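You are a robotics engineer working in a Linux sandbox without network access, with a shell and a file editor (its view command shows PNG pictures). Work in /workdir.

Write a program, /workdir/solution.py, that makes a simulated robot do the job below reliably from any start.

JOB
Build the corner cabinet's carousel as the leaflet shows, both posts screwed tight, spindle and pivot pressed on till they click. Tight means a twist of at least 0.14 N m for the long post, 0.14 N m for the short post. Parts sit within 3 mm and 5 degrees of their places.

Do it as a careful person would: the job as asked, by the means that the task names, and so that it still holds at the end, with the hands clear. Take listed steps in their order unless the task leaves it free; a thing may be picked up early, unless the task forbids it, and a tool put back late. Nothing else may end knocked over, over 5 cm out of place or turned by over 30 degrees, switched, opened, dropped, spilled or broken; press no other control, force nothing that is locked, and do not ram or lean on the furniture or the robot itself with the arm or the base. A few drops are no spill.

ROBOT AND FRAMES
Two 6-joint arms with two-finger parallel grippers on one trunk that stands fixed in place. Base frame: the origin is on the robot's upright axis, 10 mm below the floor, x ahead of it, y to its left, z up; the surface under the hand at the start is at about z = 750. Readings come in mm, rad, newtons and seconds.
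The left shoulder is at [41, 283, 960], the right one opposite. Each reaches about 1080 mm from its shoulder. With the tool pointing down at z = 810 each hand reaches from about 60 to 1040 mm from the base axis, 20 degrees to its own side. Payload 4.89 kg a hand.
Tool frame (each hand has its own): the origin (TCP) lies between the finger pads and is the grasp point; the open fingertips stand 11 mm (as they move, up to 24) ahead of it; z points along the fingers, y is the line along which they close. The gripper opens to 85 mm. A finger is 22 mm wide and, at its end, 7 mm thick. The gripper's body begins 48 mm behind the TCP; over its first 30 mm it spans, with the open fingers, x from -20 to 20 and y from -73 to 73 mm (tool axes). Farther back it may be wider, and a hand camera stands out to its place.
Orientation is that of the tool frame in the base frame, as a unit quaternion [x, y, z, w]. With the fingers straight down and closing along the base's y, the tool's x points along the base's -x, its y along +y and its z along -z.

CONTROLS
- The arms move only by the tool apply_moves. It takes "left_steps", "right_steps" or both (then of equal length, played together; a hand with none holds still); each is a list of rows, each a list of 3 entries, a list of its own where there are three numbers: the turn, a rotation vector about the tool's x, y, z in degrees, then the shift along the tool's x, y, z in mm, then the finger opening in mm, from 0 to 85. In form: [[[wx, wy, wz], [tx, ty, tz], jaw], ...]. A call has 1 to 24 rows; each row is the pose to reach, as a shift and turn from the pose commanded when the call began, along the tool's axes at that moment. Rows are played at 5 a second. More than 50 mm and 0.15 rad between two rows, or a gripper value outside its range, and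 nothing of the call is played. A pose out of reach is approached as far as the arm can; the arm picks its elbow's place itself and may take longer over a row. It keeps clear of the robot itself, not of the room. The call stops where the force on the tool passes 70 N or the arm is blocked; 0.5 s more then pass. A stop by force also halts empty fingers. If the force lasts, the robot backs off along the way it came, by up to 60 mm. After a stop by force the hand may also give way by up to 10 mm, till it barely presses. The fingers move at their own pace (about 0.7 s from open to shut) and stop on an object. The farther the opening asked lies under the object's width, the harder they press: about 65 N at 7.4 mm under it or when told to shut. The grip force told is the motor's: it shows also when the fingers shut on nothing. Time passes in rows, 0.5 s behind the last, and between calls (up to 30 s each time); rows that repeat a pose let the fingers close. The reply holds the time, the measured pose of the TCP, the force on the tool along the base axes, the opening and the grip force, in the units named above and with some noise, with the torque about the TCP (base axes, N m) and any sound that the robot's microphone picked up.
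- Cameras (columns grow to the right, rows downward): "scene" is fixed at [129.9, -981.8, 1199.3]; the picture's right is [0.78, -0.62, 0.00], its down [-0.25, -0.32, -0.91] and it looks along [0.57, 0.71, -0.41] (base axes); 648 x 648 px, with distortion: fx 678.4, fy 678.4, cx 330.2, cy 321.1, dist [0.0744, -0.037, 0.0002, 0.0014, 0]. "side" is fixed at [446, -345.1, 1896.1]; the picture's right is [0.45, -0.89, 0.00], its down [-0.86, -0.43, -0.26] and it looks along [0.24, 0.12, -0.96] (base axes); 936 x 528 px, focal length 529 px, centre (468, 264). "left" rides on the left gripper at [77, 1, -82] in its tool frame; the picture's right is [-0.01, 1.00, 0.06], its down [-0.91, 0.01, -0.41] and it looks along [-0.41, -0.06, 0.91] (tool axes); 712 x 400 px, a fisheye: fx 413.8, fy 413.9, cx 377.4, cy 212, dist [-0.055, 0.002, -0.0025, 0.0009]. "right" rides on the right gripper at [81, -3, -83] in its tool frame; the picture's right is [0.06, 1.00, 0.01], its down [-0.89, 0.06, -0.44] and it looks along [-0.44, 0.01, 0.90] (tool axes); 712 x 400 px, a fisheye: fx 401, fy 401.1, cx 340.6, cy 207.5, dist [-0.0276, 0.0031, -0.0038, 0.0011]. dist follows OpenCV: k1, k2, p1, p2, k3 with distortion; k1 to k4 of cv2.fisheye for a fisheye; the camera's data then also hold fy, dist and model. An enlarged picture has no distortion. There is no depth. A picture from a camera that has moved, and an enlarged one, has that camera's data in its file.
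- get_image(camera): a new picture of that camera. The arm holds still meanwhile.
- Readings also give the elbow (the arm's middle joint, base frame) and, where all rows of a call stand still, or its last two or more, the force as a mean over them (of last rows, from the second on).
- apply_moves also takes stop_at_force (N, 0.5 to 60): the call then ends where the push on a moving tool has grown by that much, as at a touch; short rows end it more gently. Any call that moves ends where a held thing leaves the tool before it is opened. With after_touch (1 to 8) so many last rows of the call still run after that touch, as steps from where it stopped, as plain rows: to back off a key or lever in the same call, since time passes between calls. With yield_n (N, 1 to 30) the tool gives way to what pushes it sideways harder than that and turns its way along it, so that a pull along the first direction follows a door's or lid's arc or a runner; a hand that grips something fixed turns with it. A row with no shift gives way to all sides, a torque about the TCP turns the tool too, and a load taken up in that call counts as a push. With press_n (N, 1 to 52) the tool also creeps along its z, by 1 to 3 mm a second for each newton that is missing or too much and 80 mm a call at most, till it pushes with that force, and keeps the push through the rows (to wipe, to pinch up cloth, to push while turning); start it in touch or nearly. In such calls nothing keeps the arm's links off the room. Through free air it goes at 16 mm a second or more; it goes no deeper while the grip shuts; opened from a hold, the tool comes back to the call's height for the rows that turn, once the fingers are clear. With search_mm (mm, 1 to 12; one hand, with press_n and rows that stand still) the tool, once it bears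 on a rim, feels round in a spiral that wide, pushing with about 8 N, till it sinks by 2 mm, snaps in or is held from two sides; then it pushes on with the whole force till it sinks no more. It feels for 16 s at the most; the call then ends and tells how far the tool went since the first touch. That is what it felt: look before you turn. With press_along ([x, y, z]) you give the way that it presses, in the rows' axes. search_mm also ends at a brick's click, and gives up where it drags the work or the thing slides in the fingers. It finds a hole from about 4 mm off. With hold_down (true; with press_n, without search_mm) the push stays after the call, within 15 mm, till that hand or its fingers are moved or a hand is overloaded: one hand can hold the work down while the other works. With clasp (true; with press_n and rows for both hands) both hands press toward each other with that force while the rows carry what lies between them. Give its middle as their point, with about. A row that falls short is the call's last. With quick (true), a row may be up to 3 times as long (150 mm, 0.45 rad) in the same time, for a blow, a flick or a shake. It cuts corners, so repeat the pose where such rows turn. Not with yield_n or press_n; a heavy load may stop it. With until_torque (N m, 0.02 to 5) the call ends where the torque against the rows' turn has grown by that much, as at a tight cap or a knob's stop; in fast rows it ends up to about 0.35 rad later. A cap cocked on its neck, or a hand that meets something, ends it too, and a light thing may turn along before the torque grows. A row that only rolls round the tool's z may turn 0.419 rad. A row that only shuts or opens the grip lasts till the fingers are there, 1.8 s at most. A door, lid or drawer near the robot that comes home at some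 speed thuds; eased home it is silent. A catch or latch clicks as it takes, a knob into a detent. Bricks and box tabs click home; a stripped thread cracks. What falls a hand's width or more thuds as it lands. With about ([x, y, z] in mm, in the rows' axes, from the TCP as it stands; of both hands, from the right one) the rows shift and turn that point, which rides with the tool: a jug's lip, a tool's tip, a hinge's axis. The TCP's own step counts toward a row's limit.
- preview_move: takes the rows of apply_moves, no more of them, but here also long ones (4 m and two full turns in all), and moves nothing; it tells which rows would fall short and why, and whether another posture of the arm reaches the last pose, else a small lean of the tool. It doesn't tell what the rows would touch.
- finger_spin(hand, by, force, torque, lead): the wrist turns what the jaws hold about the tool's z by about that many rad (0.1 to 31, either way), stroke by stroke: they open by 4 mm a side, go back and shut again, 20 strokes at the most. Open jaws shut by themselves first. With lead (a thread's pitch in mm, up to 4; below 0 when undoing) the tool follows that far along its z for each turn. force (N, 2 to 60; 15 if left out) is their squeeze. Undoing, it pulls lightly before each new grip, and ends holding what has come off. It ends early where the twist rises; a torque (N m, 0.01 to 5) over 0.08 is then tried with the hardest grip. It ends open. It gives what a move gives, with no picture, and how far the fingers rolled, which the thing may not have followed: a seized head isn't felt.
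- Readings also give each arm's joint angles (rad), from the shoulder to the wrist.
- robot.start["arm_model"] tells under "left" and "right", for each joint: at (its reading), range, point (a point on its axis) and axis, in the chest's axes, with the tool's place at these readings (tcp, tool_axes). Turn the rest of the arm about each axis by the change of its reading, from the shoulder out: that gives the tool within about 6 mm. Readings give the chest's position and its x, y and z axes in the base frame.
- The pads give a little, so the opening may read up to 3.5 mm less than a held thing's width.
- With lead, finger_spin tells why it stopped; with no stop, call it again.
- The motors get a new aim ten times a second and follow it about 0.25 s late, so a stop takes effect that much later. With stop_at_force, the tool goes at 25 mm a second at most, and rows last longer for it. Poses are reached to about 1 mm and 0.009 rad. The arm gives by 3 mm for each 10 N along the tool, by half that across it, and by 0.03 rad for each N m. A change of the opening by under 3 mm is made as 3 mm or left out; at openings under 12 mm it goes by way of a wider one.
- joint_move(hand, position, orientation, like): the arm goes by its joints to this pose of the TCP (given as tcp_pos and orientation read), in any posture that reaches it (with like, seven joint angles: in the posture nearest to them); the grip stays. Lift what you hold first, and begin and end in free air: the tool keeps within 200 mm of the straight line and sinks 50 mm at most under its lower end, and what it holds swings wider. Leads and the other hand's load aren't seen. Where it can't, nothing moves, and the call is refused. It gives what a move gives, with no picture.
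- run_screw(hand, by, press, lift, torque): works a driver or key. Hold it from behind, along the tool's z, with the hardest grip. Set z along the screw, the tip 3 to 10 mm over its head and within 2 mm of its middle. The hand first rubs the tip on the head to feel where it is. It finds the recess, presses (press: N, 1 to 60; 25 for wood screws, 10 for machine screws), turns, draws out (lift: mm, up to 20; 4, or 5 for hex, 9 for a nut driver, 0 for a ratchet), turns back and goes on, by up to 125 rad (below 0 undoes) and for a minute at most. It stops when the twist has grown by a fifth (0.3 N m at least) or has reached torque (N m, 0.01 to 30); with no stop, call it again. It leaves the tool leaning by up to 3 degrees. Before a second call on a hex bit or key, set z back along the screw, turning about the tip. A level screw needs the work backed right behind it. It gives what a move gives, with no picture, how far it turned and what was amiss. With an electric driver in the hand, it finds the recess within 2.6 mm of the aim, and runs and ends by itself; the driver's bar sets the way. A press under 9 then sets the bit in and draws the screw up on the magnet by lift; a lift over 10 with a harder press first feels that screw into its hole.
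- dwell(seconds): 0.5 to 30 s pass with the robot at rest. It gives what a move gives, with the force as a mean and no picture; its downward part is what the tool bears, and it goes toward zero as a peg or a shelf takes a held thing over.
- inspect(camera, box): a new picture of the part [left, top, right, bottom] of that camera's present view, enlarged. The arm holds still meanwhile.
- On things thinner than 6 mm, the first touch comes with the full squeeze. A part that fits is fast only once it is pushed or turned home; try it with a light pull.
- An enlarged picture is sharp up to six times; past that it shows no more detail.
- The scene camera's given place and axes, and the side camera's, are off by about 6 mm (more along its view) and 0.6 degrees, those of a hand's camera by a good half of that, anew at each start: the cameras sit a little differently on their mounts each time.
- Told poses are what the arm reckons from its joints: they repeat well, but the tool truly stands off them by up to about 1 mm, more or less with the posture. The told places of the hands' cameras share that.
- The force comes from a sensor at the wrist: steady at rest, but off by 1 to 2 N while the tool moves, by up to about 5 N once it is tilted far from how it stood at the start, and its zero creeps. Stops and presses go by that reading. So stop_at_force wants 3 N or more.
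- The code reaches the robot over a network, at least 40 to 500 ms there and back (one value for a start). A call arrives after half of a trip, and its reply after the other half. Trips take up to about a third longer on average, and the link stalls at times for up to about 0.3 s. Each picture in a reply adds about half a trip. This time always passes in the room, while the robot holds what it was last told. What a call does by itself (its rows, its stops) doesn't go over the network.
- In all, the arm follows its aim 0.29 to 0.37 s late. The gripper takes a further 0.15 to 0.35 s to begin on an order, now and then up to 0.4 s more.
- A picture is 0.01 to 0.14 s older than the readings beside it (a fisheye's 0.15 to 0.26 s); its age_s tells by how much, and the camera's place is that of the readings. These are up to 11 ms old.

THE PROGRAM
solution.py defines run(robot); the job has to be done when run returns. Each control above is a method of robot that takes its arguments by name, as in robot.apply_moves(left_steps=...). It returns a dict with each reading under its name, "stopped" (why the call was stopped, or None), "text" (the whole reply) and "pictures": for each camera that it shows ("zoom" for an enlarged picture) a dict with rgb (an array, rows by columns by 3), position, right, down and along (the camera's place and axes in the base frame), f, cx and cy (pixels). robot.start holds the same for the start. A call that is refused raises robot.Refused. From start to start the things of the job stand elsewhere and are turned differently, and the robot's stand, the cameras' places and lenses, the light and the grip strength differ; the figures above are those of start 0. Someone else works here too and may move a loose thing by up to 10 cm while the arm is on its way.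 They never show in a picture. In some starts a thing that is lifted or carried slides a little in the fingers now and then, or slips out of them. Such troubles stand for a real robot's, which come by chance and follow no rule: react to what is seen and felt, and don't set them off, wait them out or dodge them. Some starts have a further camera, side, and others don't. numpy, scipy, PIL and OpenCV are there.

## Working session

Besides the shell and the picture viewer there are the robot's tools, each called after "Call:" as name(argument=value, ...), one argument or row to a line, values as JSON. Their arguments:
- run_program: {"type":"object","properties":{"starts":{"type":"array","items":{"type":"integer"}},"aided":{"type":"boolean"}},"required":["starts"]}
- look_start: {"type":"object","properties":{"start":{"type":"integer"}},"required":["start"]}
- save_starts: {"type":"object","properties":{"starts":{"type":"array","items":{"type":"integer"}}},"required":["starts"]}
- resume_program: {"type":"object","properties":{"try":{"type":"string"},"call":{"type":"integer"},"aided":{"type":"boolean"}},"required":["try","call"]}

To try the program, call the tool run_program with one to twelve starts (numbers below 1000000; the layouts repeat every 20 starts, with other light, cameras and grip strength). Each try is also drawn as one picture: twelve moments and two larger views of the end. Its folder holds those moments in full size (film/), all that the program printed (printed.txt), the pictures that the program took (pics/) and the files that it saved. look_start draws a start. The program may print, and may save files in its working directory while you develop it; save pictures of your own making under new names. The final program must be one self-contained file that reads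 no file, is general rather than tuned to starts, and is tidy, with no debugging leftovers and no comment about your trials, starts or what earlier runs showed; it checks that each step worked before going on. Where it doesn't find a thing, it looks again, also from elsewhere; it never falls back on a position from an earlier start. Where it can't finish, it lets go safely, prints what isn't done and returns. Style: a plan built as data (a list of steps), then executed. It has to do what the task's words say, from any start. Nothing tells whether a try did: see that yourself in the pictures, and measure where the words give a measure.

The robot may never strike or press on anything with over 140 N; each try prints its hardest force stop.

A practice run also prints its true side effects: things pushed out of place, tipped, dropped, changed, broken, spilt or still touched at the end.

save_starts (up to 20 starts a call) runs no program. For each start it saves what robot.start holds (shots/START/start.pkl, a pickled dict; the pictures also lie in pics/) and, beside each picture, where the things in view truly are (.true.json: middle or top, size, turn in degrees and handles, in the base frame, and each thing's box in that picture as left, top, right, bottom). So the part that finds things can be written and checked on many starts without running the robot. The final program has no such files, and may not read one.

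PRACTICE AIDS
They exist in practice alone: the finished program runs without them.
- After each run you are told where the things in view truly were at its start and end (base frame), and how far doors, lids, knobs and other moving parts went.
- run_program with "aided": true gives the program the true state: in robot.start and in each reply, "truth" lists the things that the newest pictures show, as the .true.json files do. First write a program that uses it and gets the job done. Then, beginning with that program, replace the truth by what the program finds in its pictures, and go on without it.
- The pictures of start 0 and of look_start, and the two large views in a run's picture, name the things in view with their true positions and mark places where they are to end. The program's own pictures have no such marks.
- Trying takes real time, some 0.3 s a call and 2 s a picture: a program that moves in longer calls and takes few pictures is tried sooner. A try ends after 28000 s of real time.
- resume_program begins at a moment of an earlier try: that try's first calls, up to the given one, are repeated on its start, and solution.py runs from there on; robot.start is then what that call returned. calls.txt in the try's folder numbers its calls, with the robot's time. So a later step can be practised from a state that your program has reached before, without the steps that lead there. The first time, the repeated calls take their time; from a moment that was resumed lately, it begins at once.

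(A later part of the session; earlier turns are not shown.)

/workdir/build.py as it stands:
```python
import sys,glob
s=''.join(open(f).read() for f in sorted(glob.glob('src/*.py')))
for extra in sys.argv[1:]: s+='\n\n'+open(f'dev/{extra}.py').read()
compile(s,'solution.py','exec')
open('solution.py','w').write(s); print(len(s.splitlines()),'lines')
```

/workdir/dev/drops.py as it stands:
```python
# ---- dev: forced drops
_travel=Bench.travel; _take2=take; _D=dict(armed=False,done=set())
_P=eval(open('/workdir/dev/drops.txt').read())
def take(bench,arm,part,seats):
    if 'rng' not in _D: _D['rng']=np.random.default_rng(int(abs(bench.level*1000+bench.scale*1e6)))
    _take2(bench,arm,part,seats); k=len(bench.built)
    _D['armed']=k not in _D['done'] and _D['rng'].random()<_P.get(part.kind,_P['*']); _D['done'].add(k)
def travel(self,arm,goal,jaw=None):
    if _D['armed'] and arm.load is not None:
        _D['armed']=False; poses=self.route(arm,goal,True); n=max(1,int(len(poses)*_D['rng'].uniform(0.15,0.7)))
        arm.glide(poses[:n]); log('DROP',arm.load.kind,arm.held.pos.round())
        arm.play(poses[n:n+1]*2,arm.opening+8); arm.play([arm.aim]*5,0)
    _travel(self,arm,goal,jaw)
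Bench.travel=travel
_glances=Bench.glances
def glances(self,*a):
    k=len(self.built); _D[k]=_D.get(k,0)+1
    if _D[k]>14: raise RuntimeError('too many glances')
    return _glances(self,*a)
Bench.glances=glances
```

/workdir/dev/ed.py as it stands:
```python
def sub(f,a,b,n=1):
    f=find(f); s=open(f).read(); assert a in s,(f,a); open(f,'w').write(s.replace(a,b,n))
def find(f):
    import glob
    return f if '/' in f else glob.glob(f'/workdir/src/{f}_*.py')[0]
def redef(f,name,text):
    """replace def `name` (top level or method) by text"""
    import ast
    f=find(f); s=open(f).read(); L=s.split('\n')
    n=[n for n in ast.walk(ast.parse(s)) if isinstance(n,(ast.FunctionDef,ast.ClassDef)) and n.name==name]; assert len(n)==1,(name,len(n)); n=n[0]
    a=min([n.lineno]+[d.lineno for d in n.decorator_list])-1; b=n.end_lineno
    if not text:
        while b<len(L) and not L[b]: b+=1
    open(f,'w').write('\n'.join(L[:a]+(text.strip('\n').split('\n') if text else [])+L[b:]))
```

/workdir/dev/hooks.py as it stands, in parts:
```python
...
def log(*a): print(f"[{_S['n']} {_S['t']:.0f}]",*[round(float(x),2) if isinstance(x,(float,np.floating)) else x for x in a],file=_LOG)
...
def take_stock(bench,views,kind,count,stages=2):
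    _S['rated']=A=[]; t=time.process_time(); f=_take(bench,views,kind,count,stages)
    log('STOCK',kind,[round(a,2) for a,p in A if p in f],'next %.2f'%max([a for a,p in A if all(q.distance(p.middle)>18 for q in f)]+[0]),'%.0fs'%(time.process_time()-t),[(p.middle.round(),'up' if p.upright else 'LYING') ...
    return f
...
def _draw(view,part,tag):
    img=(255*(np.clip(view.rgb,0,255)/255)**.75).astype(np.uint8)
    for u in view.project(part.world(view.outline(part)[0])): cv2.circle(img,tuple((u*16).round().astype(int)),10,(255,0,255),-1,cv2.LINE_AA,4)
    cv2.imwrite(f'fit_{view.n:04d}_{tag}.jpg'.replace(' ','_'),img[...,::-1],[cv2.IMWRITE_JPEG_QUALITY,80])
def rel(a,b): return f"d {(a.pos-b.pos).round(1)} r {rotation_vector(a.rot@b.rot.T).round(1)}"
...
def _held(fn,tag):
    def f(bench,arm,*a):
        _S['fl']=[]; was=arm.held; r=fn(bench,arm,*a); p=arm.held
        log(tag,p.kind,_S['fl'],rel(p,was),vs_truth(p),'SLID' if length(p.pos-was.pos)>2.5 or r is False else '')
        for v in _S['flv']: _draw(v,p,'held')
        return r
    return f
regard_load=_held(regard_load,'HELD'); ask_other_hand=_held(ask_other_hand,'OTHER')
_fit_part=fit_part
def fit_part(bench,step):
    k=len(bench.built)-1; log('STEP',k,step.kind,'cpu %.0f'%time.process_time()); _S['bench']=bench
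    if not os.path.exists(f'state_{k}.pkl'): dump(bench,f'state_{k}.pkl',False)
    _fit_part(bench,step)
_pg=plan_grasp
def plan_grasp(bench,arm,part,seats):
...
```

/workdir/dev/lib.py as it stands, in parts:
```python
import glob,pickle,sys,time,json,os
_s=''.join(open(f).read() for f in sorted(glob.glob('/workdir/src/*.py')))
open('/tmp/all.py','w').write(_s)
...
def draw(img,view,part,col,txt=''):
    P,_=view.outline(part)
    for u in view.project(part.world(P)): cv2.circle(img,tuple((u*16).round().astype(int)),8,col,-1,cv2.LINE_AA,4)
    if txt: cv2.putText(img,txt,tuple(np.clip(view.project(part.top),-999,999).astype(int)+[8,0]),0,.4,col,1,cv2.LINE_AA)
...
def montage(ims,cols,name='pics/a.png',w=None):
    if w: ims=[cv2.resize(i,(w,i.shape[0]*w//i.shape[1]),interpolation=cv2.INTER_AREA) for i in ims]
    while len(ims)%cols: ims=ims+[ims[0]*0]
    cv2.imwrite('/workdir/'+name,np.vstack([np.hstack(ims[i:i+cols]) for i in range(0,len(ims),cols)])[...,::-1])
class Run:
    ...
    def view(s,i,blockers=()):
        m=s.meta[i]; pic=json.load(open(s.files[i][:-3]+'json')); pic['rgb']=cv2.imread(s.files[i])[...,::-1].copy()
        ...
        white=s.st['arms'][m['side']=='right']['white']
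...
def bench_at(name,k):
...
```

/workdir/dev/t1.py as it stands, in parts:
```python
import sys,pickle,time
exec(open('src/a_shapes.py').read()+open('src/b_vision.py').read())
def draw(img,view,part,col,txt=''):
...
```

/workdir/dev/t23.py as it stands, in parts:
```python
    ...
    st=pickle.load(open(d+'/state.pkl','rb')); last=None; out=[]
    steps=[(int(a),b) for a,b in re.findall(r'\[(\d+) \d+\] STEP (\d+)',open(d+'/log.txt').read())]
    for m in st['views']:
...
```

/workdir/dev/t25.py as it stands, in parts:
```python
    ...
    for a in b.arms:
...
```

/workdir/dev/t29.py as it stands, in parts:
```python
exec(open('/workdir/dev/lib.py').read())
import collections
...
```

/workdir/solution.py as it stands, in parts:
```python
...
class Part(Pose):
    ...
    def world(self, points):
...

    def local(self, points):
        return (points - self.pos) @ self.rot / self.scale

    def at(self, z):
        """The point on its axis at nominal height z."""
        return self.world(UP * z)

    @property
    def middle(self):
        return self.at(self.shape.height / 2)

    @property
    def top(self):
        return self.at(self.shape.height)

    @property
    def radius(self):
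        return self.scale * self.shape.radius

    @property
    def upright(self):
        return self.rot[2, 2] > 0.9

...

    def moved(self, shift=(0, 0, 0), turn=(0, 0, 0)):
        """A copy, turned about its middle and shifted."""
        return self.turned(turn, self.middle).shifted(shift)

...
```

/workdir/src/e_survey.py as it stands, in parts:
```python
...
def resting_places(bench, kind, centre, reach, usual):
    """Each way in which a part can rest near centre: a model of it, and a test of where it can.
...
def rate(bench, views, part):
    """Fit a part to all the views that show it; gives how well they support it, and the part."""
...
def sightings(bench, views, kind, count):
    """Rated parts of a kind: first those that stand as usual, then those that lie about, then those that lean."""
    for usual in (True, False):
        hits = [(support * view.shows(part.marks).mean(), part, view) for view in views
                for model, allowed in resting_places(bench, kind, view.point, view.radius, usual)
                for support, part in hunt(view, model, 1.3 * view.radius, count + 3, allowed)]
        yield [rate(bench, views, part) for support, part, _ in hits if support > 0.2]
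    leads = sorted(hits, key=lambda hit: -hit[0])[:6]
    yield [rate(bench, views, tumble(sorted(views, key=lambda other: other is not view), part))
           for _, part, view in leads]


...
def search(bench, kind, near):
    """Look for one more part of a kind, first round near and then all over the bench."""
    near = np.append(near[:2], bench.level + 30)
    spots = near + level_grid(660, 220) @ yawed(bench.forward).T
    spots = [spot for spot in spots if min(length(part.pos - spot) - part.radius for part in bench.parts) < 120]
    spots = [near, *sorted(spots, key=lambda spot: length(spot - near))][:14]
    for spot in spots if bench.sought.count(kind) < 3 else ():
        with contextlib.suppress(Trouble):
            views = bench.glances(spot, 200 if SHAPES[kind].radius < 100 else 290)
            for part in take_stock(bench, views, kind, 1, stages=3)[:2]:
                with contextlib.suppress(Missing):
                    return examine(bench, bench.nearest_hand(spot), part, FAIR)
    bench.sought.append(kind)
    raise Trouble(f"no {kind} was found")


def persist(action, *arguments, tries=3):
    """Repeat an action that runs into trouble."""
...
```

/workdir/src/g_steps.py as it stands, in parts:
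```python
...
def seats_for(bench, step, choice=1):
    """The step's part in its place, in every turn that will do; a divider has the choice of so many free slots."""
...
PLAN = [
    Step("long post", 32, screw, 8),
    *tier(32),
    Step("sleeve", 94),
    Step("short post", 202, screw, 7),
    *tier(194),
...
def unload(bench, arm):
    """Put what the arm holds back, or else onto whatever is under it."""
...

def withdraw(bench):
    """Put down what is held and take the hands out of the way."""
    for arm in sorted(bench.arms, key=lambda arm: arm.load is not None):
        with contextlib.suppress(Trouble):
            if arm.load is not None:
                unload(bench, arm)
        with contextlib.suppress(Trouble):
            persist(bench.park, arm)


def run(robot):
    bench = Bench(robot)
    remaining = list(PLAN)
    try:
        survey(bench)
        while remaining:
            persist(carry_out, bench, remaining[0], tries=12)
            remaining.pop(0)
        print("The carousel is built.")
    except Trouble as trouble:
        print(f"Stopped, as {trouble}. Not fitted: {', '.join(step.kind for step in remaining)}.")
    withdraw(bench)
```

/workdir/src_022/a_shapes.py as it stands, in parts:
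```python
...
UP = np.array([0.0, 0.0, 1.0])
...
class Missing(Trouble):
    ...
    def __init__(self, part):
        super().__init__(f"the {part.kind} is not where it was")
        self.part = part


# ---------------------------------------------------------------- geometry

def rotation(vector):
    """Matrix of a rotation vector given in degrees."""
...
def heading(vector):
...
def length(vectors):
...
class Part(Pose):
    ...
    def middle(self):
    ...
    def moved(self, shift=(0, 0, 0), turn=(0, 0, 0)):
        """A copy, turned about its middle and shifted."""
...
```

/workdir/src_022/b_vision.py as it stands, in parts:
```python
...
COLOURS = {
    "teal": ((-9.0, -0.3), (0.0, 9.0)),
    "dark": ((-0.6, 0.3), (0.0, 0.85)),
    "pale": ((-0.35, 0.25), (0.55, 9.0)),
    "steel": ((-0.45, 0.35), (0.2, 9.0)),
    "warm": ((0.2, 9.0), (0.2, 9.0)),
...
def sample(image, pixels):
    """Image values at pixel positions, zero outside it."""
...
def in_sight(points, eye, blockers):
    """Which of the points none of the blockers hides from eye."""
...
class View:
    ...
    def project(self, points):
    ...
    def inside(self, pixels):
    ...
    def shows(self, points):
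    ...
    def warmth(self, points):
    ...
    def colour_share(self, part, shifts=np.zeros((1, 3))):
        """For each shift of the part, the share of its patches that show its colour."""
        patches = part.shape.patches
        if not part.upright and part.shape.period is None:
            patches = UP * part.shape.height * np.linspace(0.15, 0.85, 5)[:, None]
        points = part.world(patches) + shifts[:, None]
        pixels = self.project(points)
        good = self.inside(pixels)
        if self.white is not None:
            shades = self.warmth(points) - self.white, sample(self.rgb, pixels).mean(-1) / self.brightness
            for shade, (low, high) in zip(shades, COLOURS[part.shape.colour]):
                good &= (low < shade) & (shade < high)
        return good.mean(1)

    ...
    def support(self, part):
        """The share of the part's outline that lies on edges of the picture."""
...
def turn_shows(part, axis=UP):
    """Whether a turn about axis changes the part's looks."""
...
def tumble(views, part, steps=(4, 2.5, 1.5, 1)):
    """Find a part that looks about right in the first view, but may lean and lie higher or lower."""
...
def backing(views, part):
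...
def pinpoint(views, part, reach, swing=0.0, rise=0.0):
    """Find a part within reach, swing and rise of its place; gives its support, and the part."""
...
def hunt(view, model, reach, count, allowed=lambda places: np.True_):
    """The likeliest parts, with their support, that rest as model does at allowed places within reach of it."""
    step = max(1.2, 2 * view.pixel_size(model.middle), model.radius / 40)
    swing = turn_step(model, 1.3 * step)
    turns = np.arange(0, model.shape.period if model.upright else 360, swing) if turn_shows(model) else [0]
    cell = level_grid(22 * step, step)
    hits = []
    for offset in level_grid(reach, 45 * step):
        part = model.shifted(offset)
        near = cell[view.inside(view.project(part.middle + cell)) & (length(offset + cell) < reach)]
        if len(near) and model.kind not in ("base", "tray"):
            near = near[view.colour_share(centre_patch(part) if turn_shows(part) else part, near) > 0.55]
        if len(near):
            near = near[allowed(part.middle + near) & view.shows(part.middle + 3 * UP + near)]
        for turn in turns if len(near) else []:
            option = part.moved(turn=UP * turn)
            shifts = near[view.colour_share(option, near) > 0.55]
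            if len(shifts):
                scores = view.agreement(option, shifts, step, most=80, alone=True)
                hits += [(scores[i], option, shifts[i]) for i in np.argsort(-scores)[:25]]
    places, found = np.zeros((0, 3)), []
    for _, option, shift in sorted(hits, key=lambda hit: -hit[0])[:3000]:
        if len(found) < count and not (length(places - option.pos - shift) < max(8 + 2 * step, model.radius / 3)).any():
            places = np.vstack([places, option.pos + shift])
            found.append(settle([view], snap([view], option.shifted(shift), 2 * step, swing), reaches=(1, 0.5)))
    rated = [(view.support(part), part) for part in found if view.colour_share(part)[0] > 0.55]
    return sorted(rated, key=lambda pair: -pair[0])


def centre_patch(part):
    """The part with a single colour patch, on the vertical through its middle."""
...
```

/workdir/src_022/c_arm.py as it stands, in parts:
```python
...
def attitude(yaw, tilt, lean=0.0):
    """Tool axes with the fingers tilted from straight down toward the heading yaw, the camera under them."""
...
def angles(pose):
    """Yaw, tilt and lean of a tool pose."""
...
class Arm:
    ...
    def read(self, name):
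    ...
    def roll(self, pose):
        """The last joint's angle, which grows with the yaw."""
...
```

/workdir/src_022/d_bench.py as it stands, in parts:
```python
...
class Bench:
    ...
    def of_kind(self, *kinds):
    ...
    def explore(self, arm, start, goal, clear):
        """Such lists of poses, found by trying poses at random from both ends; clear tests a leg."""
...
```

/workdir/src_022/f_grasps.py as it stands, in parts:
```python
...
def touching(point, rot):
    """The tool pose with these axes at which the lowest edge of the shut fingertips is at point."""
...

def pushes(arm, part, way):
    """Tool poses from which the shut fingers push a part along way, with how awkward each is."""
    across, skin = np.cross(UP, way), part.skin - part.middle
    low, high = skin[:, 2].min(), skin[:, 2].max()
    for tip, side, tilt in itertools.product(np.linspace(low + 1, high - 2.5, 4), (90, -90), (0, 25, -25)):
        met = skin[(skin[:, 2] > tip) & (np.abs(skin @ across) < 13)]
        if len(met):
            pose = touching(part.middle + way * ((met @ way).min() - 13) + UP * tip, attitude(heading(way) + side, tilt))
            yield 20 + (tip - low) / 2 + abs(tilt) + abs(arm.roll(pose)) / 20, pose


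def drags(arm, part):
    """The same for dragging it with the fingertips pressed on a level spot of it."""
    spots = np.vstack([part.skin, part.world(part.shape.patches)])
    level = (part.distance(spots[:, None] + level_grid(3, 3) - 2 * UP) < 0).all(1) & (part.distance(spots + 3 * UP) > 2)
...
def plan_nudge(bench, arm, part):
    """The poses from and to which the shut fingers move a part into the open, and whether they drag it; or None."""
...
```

```bash
cd /workdir && python3 - <<'EOF'
exec(open('dev/ed.py').read())
redef('f','pushes','''
def pushes(arm, part, way):
    """Tool poses from which the shut fingers push a part along way, with how awkward each is."""
    across, skin = np.cross(UP, way), part.skin - part.middle
    low, high = skin[:, 2].min(), skin[:, 2].max()
    topple = part.kind == "divider" and part.rot[2, 2] < -0.9  # on its head it can't be grasped anywhere
    for tip, side, tilt in itertools.product(np.linspace(low + 1, high - 2.5, 4), (90, -90), (0, 25, -25)):
        met = skin[(skin[:, 2] > tip) & (np.abs(skin @ across) < 13)]
        if len(met):
            point = part.middle + way * ((met @ way).min() - 13) + UP * tip
            pose = touching(point, attitude(heading(way) + side, tilt))
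            cost = 4 * (high - tip) + 300 * abs(way @ part.rot[:, 0]) if topple else (tip - low) / 2
            yield 20 + cost + abs(tilt) + abs(arm.roll(pose)) / 20, pose
''')
redef('g','withdraw','''
def withdraw(bench):
    """Put down what is held and take the hands out of the way."""
    for arm in sorted(bench.arms, key=lambda arm: arm.load is not None):
        with contextlib.suppress(*SETBACKS):
            if arm.load is not None:
                unload(bench, arm)
        with contextlib.suppress(*SETBACKS):
            persist(bench.park, arm)
''')
sub('g','    except Trouble as trouble:\n        print(f"Stopped, as {trouble}.','    except SETBACKS as trouble:\n        print(f"Stopped: {trouble}.')
sub('e','''        with contextlib.suppress(Trouble):
            return action(*arguments)''','''        with contextlib.suppress(*SETBACKS):
            return action(*arguments)''')
sub('a','''        self.part = part

''','''        self.part = part


SETBACKS = Trouble, ValueError, IndexError  # the last two come of a fit that has nothing to go on

''')
sub('dev/hooks.py',"cv2.imwrite(f'fit_{view.n:04d}_{tag}.jpg'.replace(' ','_'),","f=f'fit_{view.n:04d}_{tag}.jpg'.replace(' ','_')\n    if not os.path.exists(f): cv2.imwrite(f,")
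sub('dev/hooks.py',"    _fit_part(bench,step)\n","    try: _fit_part(bench,step)\n    except (ValueError,IndexError): log('Error',traceback.format_exc()); raise\n")
sub('dev/hooks.py',"regard_load=_held(regard_load,'HELD');","regard_swing=_held(regard_swing,'SWING'); regard_load=_held(regard_load,'HELD');")
sub('dev/drops.py','_D[k]>14','_D[k]>20')
EOF
python3 build.py hooks; awk 'length>120' src/*.py; cat > dev/t30.py <<'EOF'
exec(open('/workdir/dev/lib.py').read())
name,k='022_start111',None
import re
L=open(f'/workdir/runs/{name}/log.txt').read()
k=int(re.findall(r'STEP (\d+)',L[:L.index('[553 ')])[-1])
r=Run(name); b=bench_at(name,k); b.loose.remove(min(b.of_kind('divider'),key=lambda p:length(p.pos-(800,-130,741))))
I=[i for i,m in enumerate(r.meta) if m['n']<=560][-2:]; V=[r.view(i,b.parts) for i in I]
p=take_stock(b,V,'divider',1,3)[0]; b.loose.append(p); seats=seats_for(b,PLAN[k]); print(name,p.middle.round(),p.rot[2],backing(V,p))
for a in b.arms:
    t=time.time(); g=plan_nudge(b,a,p); print(a.side,'%.1fs'%(time.time()-t),g and (g[0].pos.round(),angles(g[0]).round(),(g[1].pos-g[0].pos).round(),g[2]),p.rot[:,0])
EOF
python3 dev/t30.py
```

```text
2149 lines
    sigma = [5, 5, 3, 3, 3, 3] if part.askew and len(views) > 1 else [5, 5, rise, 0.01, 0.01, 0.01 + 5 * turn_shows(part)]
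        ways = [(wide, detours), (narrow, detours), (narrow, self.explore(arm, start, goal, narrow) if thorough else ())]
022_start111 [ 593. -174.  763.] [-0. -0.  1.] 0.6970754716981132
left 6.6s (array([ 530., -175.,  781.]), array([91., 25.,  0.]), array([50.,  1.,  0.]), False) [ 0.96  0.27 -0.  ]
right 5.8s (array([ 530., -175.,  781.]), array([91., 25.,  0.]), array([100.,   1.,   0.]), False) [ 0.96  0.27 -0.  ]
```

```bash
cd /workdir && cat > dev/t30.py <<'EOF'
exec(open('/workdir/dev/lib.py').read())
name,k='022_start111',None
import re
L=open(f'/workdir/runs/{name}/log.txt').read()
k=int(re.findall(r'STEP (\d+)',L[:L.index('[553 ')])[-1])
r=Run(name); b=bench_at(name,k); b.loose.remove(min(b.of_kind('divider'),key=lambda p:length(p.pos-(800,-130,741))))
I=[i for i,m in enumerate(r.meta) if m['n']<=560][-2:]; V=[r.view(i,b.parts) for i in I]
for st,R in zip(range(2),sightings(b,V,'divider',1)):
    for s,p in sorted(R,key=lambda x:-x[0])[:8]: print(st,round(s,2),p.middle.round(),p.rot[2],[round(v.support(p),2) for v in V])
p=take_stock(b,V,'divider',1,3)[0]
q=p.moved(turn=180*p.rot[:,0]); s,q=pinpoint(V,q,10,6,3); print(s,q.middle,[v.support(q) for v in V],[v.colour_share(q) for v in V])
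ims=[]
for v in V:
    im=v.img.copy(); draw(im,v,q,(255,0,255)); u=v.project(q.middle).astype(int); ims.append(cv2.resize(im[max(0,u[1]-100):u[1]+100,max(0,u[0]-100):u[0]+100],(700,700)))
montage(ims,2)
p=q;b.loose.append(p)
for a in b.arms:
    t=time.time(); g=plan_nudge(b,a,p); print(a.side,'%.1fs'%(time.time()-t),g and (g[0].pos.round(),angles(g[0]).round(),(g[1].pos-g[0].pos).round(),g[2]),p.rot[:,0])
EOF
python3 dev/t30.py
```

```text
0 0.0 [ 827. -100.  767.] [-0. -0.  1.] [0.43, 0.19]
0 0.0 [ 820. -106.  767.] [-0. -0.  1.] [0.17, 0.46]
1 0.67 [ 593. -174.  763.] [-0. -0.  1.] [0.63, 0.76]
1 0.57 [ 604. -170.  763.] [-0. -0.  1.] [0.46, 0.57]
1 0.52 [ 608. -170.  763.] [ 0. -0. -1.] [0.46, 0.59]
1 0.47 [ 610. -169.  763.] [-0. -0.  1.] [0.41, 0.54]
1 0.38 [ 630. -163.  763.] [ 0. -0.  1.] [0.43, 0.32]
1 0.28 [675. -57. 807.] [-0.  0.  1.] [0.0, 0.28]
1 0.27 [ 821. -108.  783.] [-0.  0.  1.] [0.2, 0.35]
1 0.26 [ 822. -101.  783.] [ 0. -0.  1.] [0.45, 0.07]
0.773847612276336 [ 592.15 -174.1   764.03] [0.7126436781609196, 0.8350515463917526] [array([0.4]), array([0.])]
left 5.6s (array([ 529., -175.,  813.]), array([91., 25.,  0.]), array([50.,  0.,  0.]), False) [ 0.96  0.27 -0.  ]
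right 6.1s (array([ 529., -175.,  813.]), array([91., 25.,  0.]), array([50.,  0.,  0.]), False) [ 0.96  0.27 -0.  ]
```

```bash
cd /workdir && python3 - <<'EOF'
exec(open('dev/ed.py').read())
sub('b','        if not part.upright and part.shape.period is None:\n','        if part.rot[2, 2] < (-0.9 if part.shape.period else 0.9):  # its top doesn\'t show\n')
sub('b','''    sigma = [5, 5, 3, 3, 3, 3] if part.askew and len(views) > 1 else [5, 5, rise, 0.01, 0.01, 0.01 + 5 * turn_shows(part)]
''','''    free = part.askew and len(views) > 1
    sigma = [5, 5, 3, 3, 3, 3] if free else [5, 5, rise, 0.01, 0.01, 0.01 + 5 * turn_shows(part)]
''')
sub('d','''        ways = [(wide, detours), (narrow, detours), (narrow, self.explore(arm, start, goal, narrow) if thorough else ())]
''','''        ways = [(wide, detours), (narrow, detours), (narrow, self.explore(arm, start, goal, narrow))][:2 + thorough]
''')
EOF
python3 dev/t30.py | head -6; python3 build.py hooks
```

```text
0 0.0 [ 827. -100.  767.] [-0. -0.  1.] [0.43, 0.19]
0 0.0 [ 820. -106.  767.] [-0. -0.  1.] [0.17, 0.46]
1 0.67 [ 593. -174.  763.] [-0. -0.  1.] [0.63, 0.76]
1 0.57 [ 604. -170.  763.] [-0. -0.  1.] [0.46, 0.57]
1 0.47 [ 610. -169.  763.] [-0. -0.  1.] [0.41, 0.54]
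1 0.38 [ 630. -163.  763.] [ 0. -0.  1.] [0.43, 0.32]
2150 lines
```

```bash
cd /workdir && cat >> dev/t30.py <<'EOF'
b.loose.pop()
for v in V:
    for m,al in resting_places(b,'divider',v.point,v.radius,False):
        if m.rot[2,2]<-0.9 and m.middle[2]<770:
            print(m.middle,[(round(s,2),p.middle.round()) for s,p in hunt(v,m,1.3*v.radius,4,al)], v.colour_share(q), v.colour_share(centre_patch(q)), al(q.middle[None]),v.shows(q.middle[None]+3*UP))
EOF
python3 dev/t30.py | tail -5
```

```text
0.773847612276336 [ 592.15 -174.1   764.03] [0.7126436781609196, 0.8350515463917526] [array([0.]), array([0.2])]
left 5.8s (array([ 529., -175.,  813.]), array([91., 25.,  0.]), array([50.,  0.,  0.]), False) [ 0.96  0.27 -0.  ]
right 6.3s (array([ 529., -175.,  813.]), array([91., 25.,  0.]), array([50.,  0.,  0.]), False) [ 0.96  0.27 -0.  ]
[ 795.95 -113.89  763.39] [(0.35, array([ 618., -169.,  763.]))] [0.] [0.] [ True] [False]
[ 795.95 -113.89  763.39] [] [0.2] [0.2] [ True] [ True]
```

View /workdir/pics/a.png

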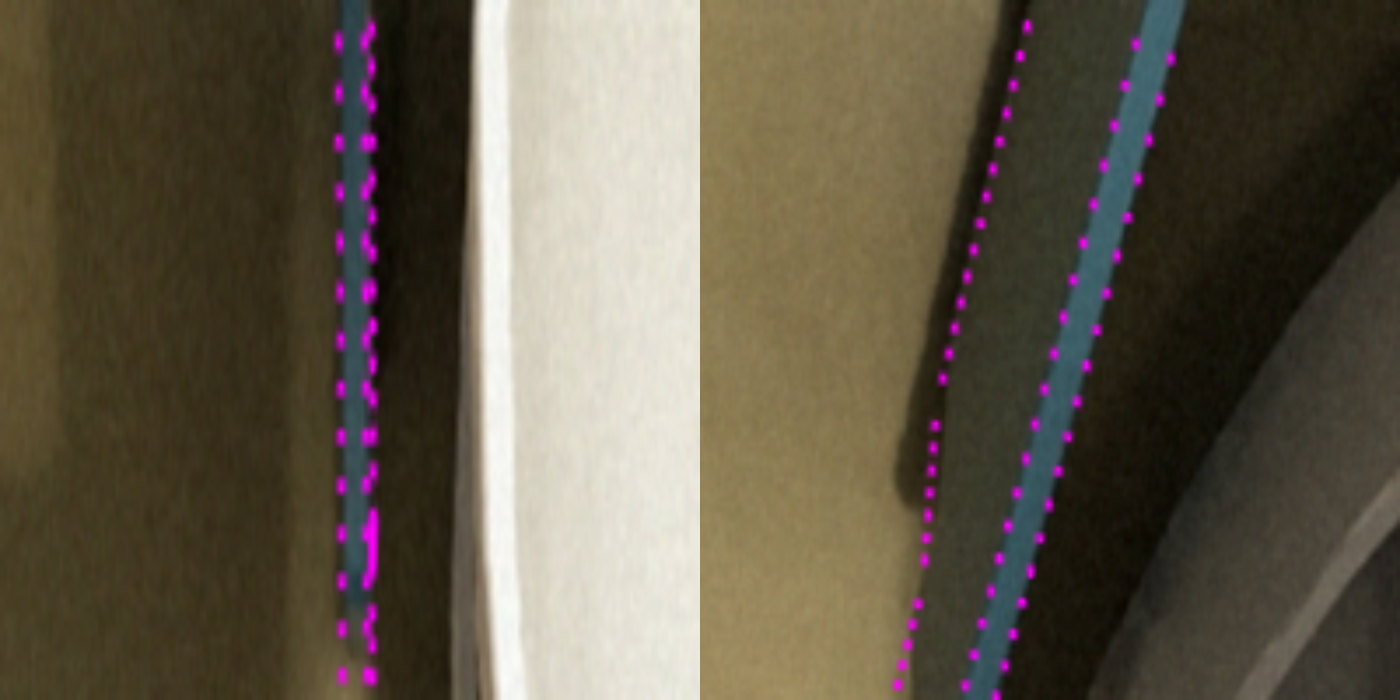

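```bash
cd /workdir && python3 - <<'EOF'
exec(open('dev/ed.py').read())
sub('a','''    def moved(self, shift''','''    @property
    def patches(self):
        """Points at which its colour shows from above."""
        if not self.upright and self.shape.period is None:
            return self.at(self.shape.height * np.linspace(0.15, 0.85, 5)[:, None])
        return self.world(UP * self.shape.height - self.shape.patches if self.upturned else self.shape.patches)

    def moved(self, shift''')
sub('a','''    @property
    def askew''','''    @property
    def upturned(self):
        return self.rot[2, 2] < -0.9

    @property
    def askew''')
redef('b','colour_share','''
    def colour_share(self, part, shifts=np.zeros((1, 3)), patches=None):
        """For each shift of the part, the share of its patches that show its colour."""
        points = (part.patches if patches is None else patches) + shifts[:, None]
        pixels = self.project(points)
        good = self.inside(pixels)
        if self.white is not None:
            shades = self.warmth(points) - self.white, sample(self.rgb, pixels).mean(-1) / self.brightness
            for shade, (low, high) in zip(shades, COLOURS[part.shape.colour]):
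                good &= (low < shade) & (shade < high)
        return good.mean(1)
''')
redef('b','centre_patch','')
sub('b','''            near = near[view.colour_share(centre_patch(part) if turn_shows(part) else part, near) > 0.55]
''','''            centre = np.append(part.middle[:2], part.patches[:, 2].mean()) if abs(part.rot[2, 2]) > 0.9 else part.middle
            near = near[view.colour_share(part, near, centre if turn_shows(part) else None) > 0.55]
''')
sub('f','part.kind == "divider" and part.rot[2, 2] < -0.9','part.kind == "divider" and part.upturned')
s=open('src/b_vision.py').read().rstrip('\n')+'\n'; open('src/b_vision.py','w').write(s)
EOF
sed -i 's/, v.colour_share(centre_patch(q))//' dev/t30.py; python3 dev/t30.py | head -6; python3 dev/t25.py; python3 build.py hooks; grep -n -B3 -A1 "^# ------" solution.py | head -40
```

```text
0 0.0 [ 827. -100.  767.] [-0. -0.  1.] [0.43, 0.19]
0 0.0 [ 820. -106.  767.] [-0. -0.  1.] [0.17, 0.46]
1 0.67 [ 593. -174.  763.] [-0. -0.  1.] [0.63, 0.76]
1 0.65 [ 593. -174.  763.] [-0. -0. -1.] [0.68, 0.85]
1 0.57 [ 604. -170.  763.] [-0. -0.  1.] [0.46, 0.57]
1 0.52 [ 616. -167.  763.] [ 0. -0. -1.] [0.49, 0.54]
019_start102 [ 735. -156.  740.] [0. 1. 0.]
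   left push 13.6s None
   right push 6.3s (array([ 738., -154.,  768.]), array([146.,  20.,   0.]), 141, array([  -5., -100.,    0.]), True)
019_start104 [572.  -3. 786.] [-0.  1.  0.]
   left stop 0.1s (array([624.,   1., 808.]), array([-4., -0., -0.]), 21, 0, np.float64(33.79087015894474))
   left push 5.4s (array([558.,   3., 812.]), array([-28.,  -0.,   0.]), 0, array([-5., 25.,  0.]), True)
   right stop 0.2s (array([624.,   1., 808.]), array([176.,   0.,   0.]), 150, 0, np.float64(33.79087015894474))
   right push 5.6s (array([587.,   1., 812.]), array([27., -0.,  0.]), 0, array([-5., 25.,  0.]), True)
019_start101 [ 845. -173.  779.] [ 0. -0.  1.]
   left push 4.4s (array([ 846., -155.,  813.]), array([-5., 25., -0.]), 23, array([ -2., -25.,   0.]), False)
   right direct 0.0s (array([ 845., -173.,  807.]), array([10.,  0., -0.]), 1, 0, np.float64(3.939848901099961))
   right stop 0.1s (array([ 842., -173.,  808.]), array([10., 12., -0.]), 2, 0, np.float64(3.939848901099961))
   right push 4.0s (array([ 879., -186.,  811.]), array([70., -0.,  0.]), 63, array([-47.,  17.,   0.]), False)
017_start43 [ 848. -279.  778.] [-0.04  0.74  0.67]
   left push 3.9s None
   right push 3.8s (array([ 872., -302.,  820.]), array([46., -0.,  0.]), 47, array([-36.,  35.,   0.]), False)
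017_start63 [684. -21. 758.] [-0.02  0.99 -0.13]
   left push 5.1s (array([709., -51., 790.]), array([40., -0.,  0.]), 66, array([-32.,  38.,   0.]), False)
   right push 5.0s (array([709., -51., 790.]), array([40., -0.,  0.]), 21, array([-32.,  38.,   0.]), False)
017_start47 [600.   1. 738.] [ 0.  1. -0.]
   left stop 0.1s (array([588.,  54., 760.]), array([94.,  0.,  0.]), 117, 0, np.float64(35.80254474067149))
   left push 5.2s (array([595.,   0., 764.]), array([-27.,  -0.,   0.]), 0, array([24.,  8.,  0.]), True)
   right push 5.0s (array([593.,  -1., 767.]), array([ 27., -20.,   0.]), 0, array([24.,  8.,  0.]), True)
2150 lines
37-SETBACKS = Trouble, ValueError, IndexError  # the last two come of a fit that has nothing to go on
38-
39-
40:# ---------------------------------------------------------------- geometry
41-
--
112-ORIGIN = Pose(np.zeros(3), np.eye(3))
113-
114-
115:# ------------------------------------------------------------------ shapes
116-
--
331-            return np.zeros(len(points), bool)
332-        return self.shape.hides(self.local(points), self.local(eye))
333-
334:# ------------------------------------------------------------------ vision
335-
--
592-    return sorted(rated, key=lambda pair: -pair[0])
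593-
594-
595:# -------------------------------------------------------------------- arms
596-
--
819-        return view.corrected(self.error)
820-
821-
822:# ------------------------------------------------- the bench and ways over it
823-
--
1035-        return views
1036-
1037-
1038:# ------------------------------------------------------------------ survey
1039-
--
1273-    return action(*arguments)
1274-
1275-
1276:# ------------------------------------------------------------------ grasps
```

```bash
cd /workdir && sed 's#/workdir/src/#/workdir/src_022/#' dev/lib.py > /tmp/lib_old.py && sed 's#/workdir/dev/lib.py#/tmp/lib_old.py#' dev/t25.py > /tmp/t25_old.py && python3 /tmp/t25_old.py | cut -c1-70 | grep -v push; sed -i '1s/^/\n/' src/b_vision.py; python3 build.py hooks; awk 'length>120' src/*.py
```

```text
019_start102 [ 735. -156.  740.] [0. 1. 0.]
019_start104 [572.  -3. 786.] [-0.  1.  0.]
   left stop 0.1s (array([624.,   1., 808.]), array([-4., -0., -0.]), 
   right stop 0.2s (array([624.,   1., 808.]), array([176.,   0.,   0.
019_start101 [ 623. -152.  791.] [0.   0.85 0.53]
017_start43 [ 848. -279.  778.] [-0.04  0.74  0.67]
017_start63 [684. -21. 758.] [-0.02  0.99 -0.13]
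017_start47 [600.   1. 738.] [ 0.  1. -0.]
   left stop 0.1s (array([588.,  54., 760.]), array([94.,  0.,  0.]), 
2151 lines
```

```bash
cd /workdir && cat > /tmp/t31.py <<'EOF'
import sys
exec(open(sys.argv[1]).read())
name,k,kind,src,n0=('019_start101',5,'divider',(920,-236,741),343)
r=Run(name); b=bench_at(name,k); x=min(b.loose,key=lambda p:length(p.pos-src)); b.loose.remove(x); print(x.kind,x.middle,b.level,[p.middle.round() for p in b.of_kind('divider')])
I=[i for i,m in enumerate(r.meta) if m['n']<=n0][-2:]; V=[r.view(i,b.parts) for i in I]
for st,R in zip(range(3),sightings(b,V,'divider',1)):
    for s,p in sorted(R,key=lambda x:-x[0])[:3]: print(st,round(s,2),p.middle.round(),p.rot[2],p.sunk,[round(v.support(p),2) for v in V])
EOF
python3 /tmp/t31.py /tmp/lib_old.py & python3 /tmp/t31.py dev/lib.py > /tmp/new.txt; wait; cat /tmp/new.txt
```

```text
divider [ 920.55 -235.88  762.02] 732.1253461246379 [array([ 907., -162.,  762.]), array([854.,  55., 763.]), array([ 901., -125.,  762.]), array([848.,  92., 763.]), array([ 914., -199.,  762.]), array([534., -53., 804.]), array([645., -73., 803.])]
0 0.43 [ 836. -138.  762.] [0. 0. 1.] 18 [0.31, 0.54]
0 0.41 [ 847. -209.  762.] [-0. -0.  1.] 18 [0.28, 0.54]
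0 0.0 [ 852. -171.  762.] [-0. -0.  1.] 18 [0.45, 0.54]
1 0.49 [ 845. -173.  779.] [ 0. -0.  1.] 0 [0.43, 0.55]
1 0.48 [ 848. -172.  780.] [ 0. -0.  1.] 0 [0.42, 0.54]
1 0.44 [ 843. -138.  779.] [0. 0. 1.] 0 [0.38, 0.5]
2 0.82 [ 623. -152.  791.] [0.   0.85 0.53] 0 [0.75, 0.9]
2 0.34 [ 642. -170.  806.] [-0.    0.01  1.  ] 0 [0.45, 0.22]
2 0.0 [ 886. -128.  773.] [-0.79  0.06  0.61] 0 [0.73, 0.83]
divider [ 920.55 -235.88  762.02] 732.1253461246379 [array([ 907., -162.,  762.]), array([854.,  55., 763.]), array([ 901., -125.,  762.]), array([848.,  92., 763.]), array([ 914., -199.,  762.]), array([534., -53., 804.]), array([645., -73., 803.])]
0 0.43 [ 836. -138.  762.] [0. 0. 1.] 18 [0.31, 0.54]
0 0.41 [ 847. -209.  762.] [-0. -0.  1.] 18 [0.28, 0.54]
0 0.0 [ 852. -171.  762.] [-0. -0.  1.] 18 [0.45, 0.54]
1 0.49 [ 845. -173.  779.] [ 0. -0.  1.] 0 [0.43, 0.55]
1 0.48 [ 848. -172.  780.] [ 0. -0.  1.] 0 [0.42, 0.54]
1 0.48 [ 843. -173.  780.] [ 0.  0. -1.] 0 [0.4, 0.56]
2 0.46 [ 639. -167.  818.] [ 0.49  0.01 -0.87] 0 [0.55, 0.36]
2 0.0 [ 886. -128.  773.] [-0.79  0.06  0.61] 0 [0.73, 0.83]
2 0.0 [ 898. -125.  757.] [-0.42 -0.04 -0.91] 0 [0.94, 0.94]
```

```bash
cd /workdir && python3 - <<'EOF'
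exec(open('dev/ed.py').read())
sub('e','''    leads = sorted(hits, key=lambda hit: -hit[0])[:6]
    yield [rate(bench, views, tumble(sorted(views, key=lambda other: other is not view), part))
           for _, part, view in leads]
''','''    leads = [hit[1:] for hit in sorted(hits, key=lambda hit: -hit[0])]
    fresh = [(part, view) for part, view in leads[4:]  # no known part behind it accounts for its colour
             if in_sight(1.2 * part.patches - 0.2 * view.eye, view.eye, bench.of_kind(kind)).all()]
    yield [rate(bench, views, tumble(sorted(views, key=lambda other: other is not view), part))
           for part, view in leads[:4] + fresh[:4]]
''')
EOF
python3 dev/t25.py | cut -c1-70 | grep -v push; python3 build.py hooks
```

```text
019_start102 [ 735. -156.  740.] [0. 1. 0.]
019_start104 [572.  -3. 786.] [-0.  1.  0.]
   left stop 0.1s (array([624.,   1., 808.]), array([-4., -0., -0.]), 
   right stop 0.2s (array([624.,   1., 808.]), array([176.,   0.,   0.
019_start101 [ 623. -152.  791.] [0.   0.85 0.53]
017_start43 [ 848. -279.  778.] [-0.04  0.74  0.67]
017_start63 [684. -21. 758.] [-0.02  0.99 -0.13]
017_start47 [600.   1. 738.] [ 0.  1. -0.]
   left stop 0.1s (array([588.,  54., 760.]), array([94.,  0.,  0.]), 
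2153 lines
```

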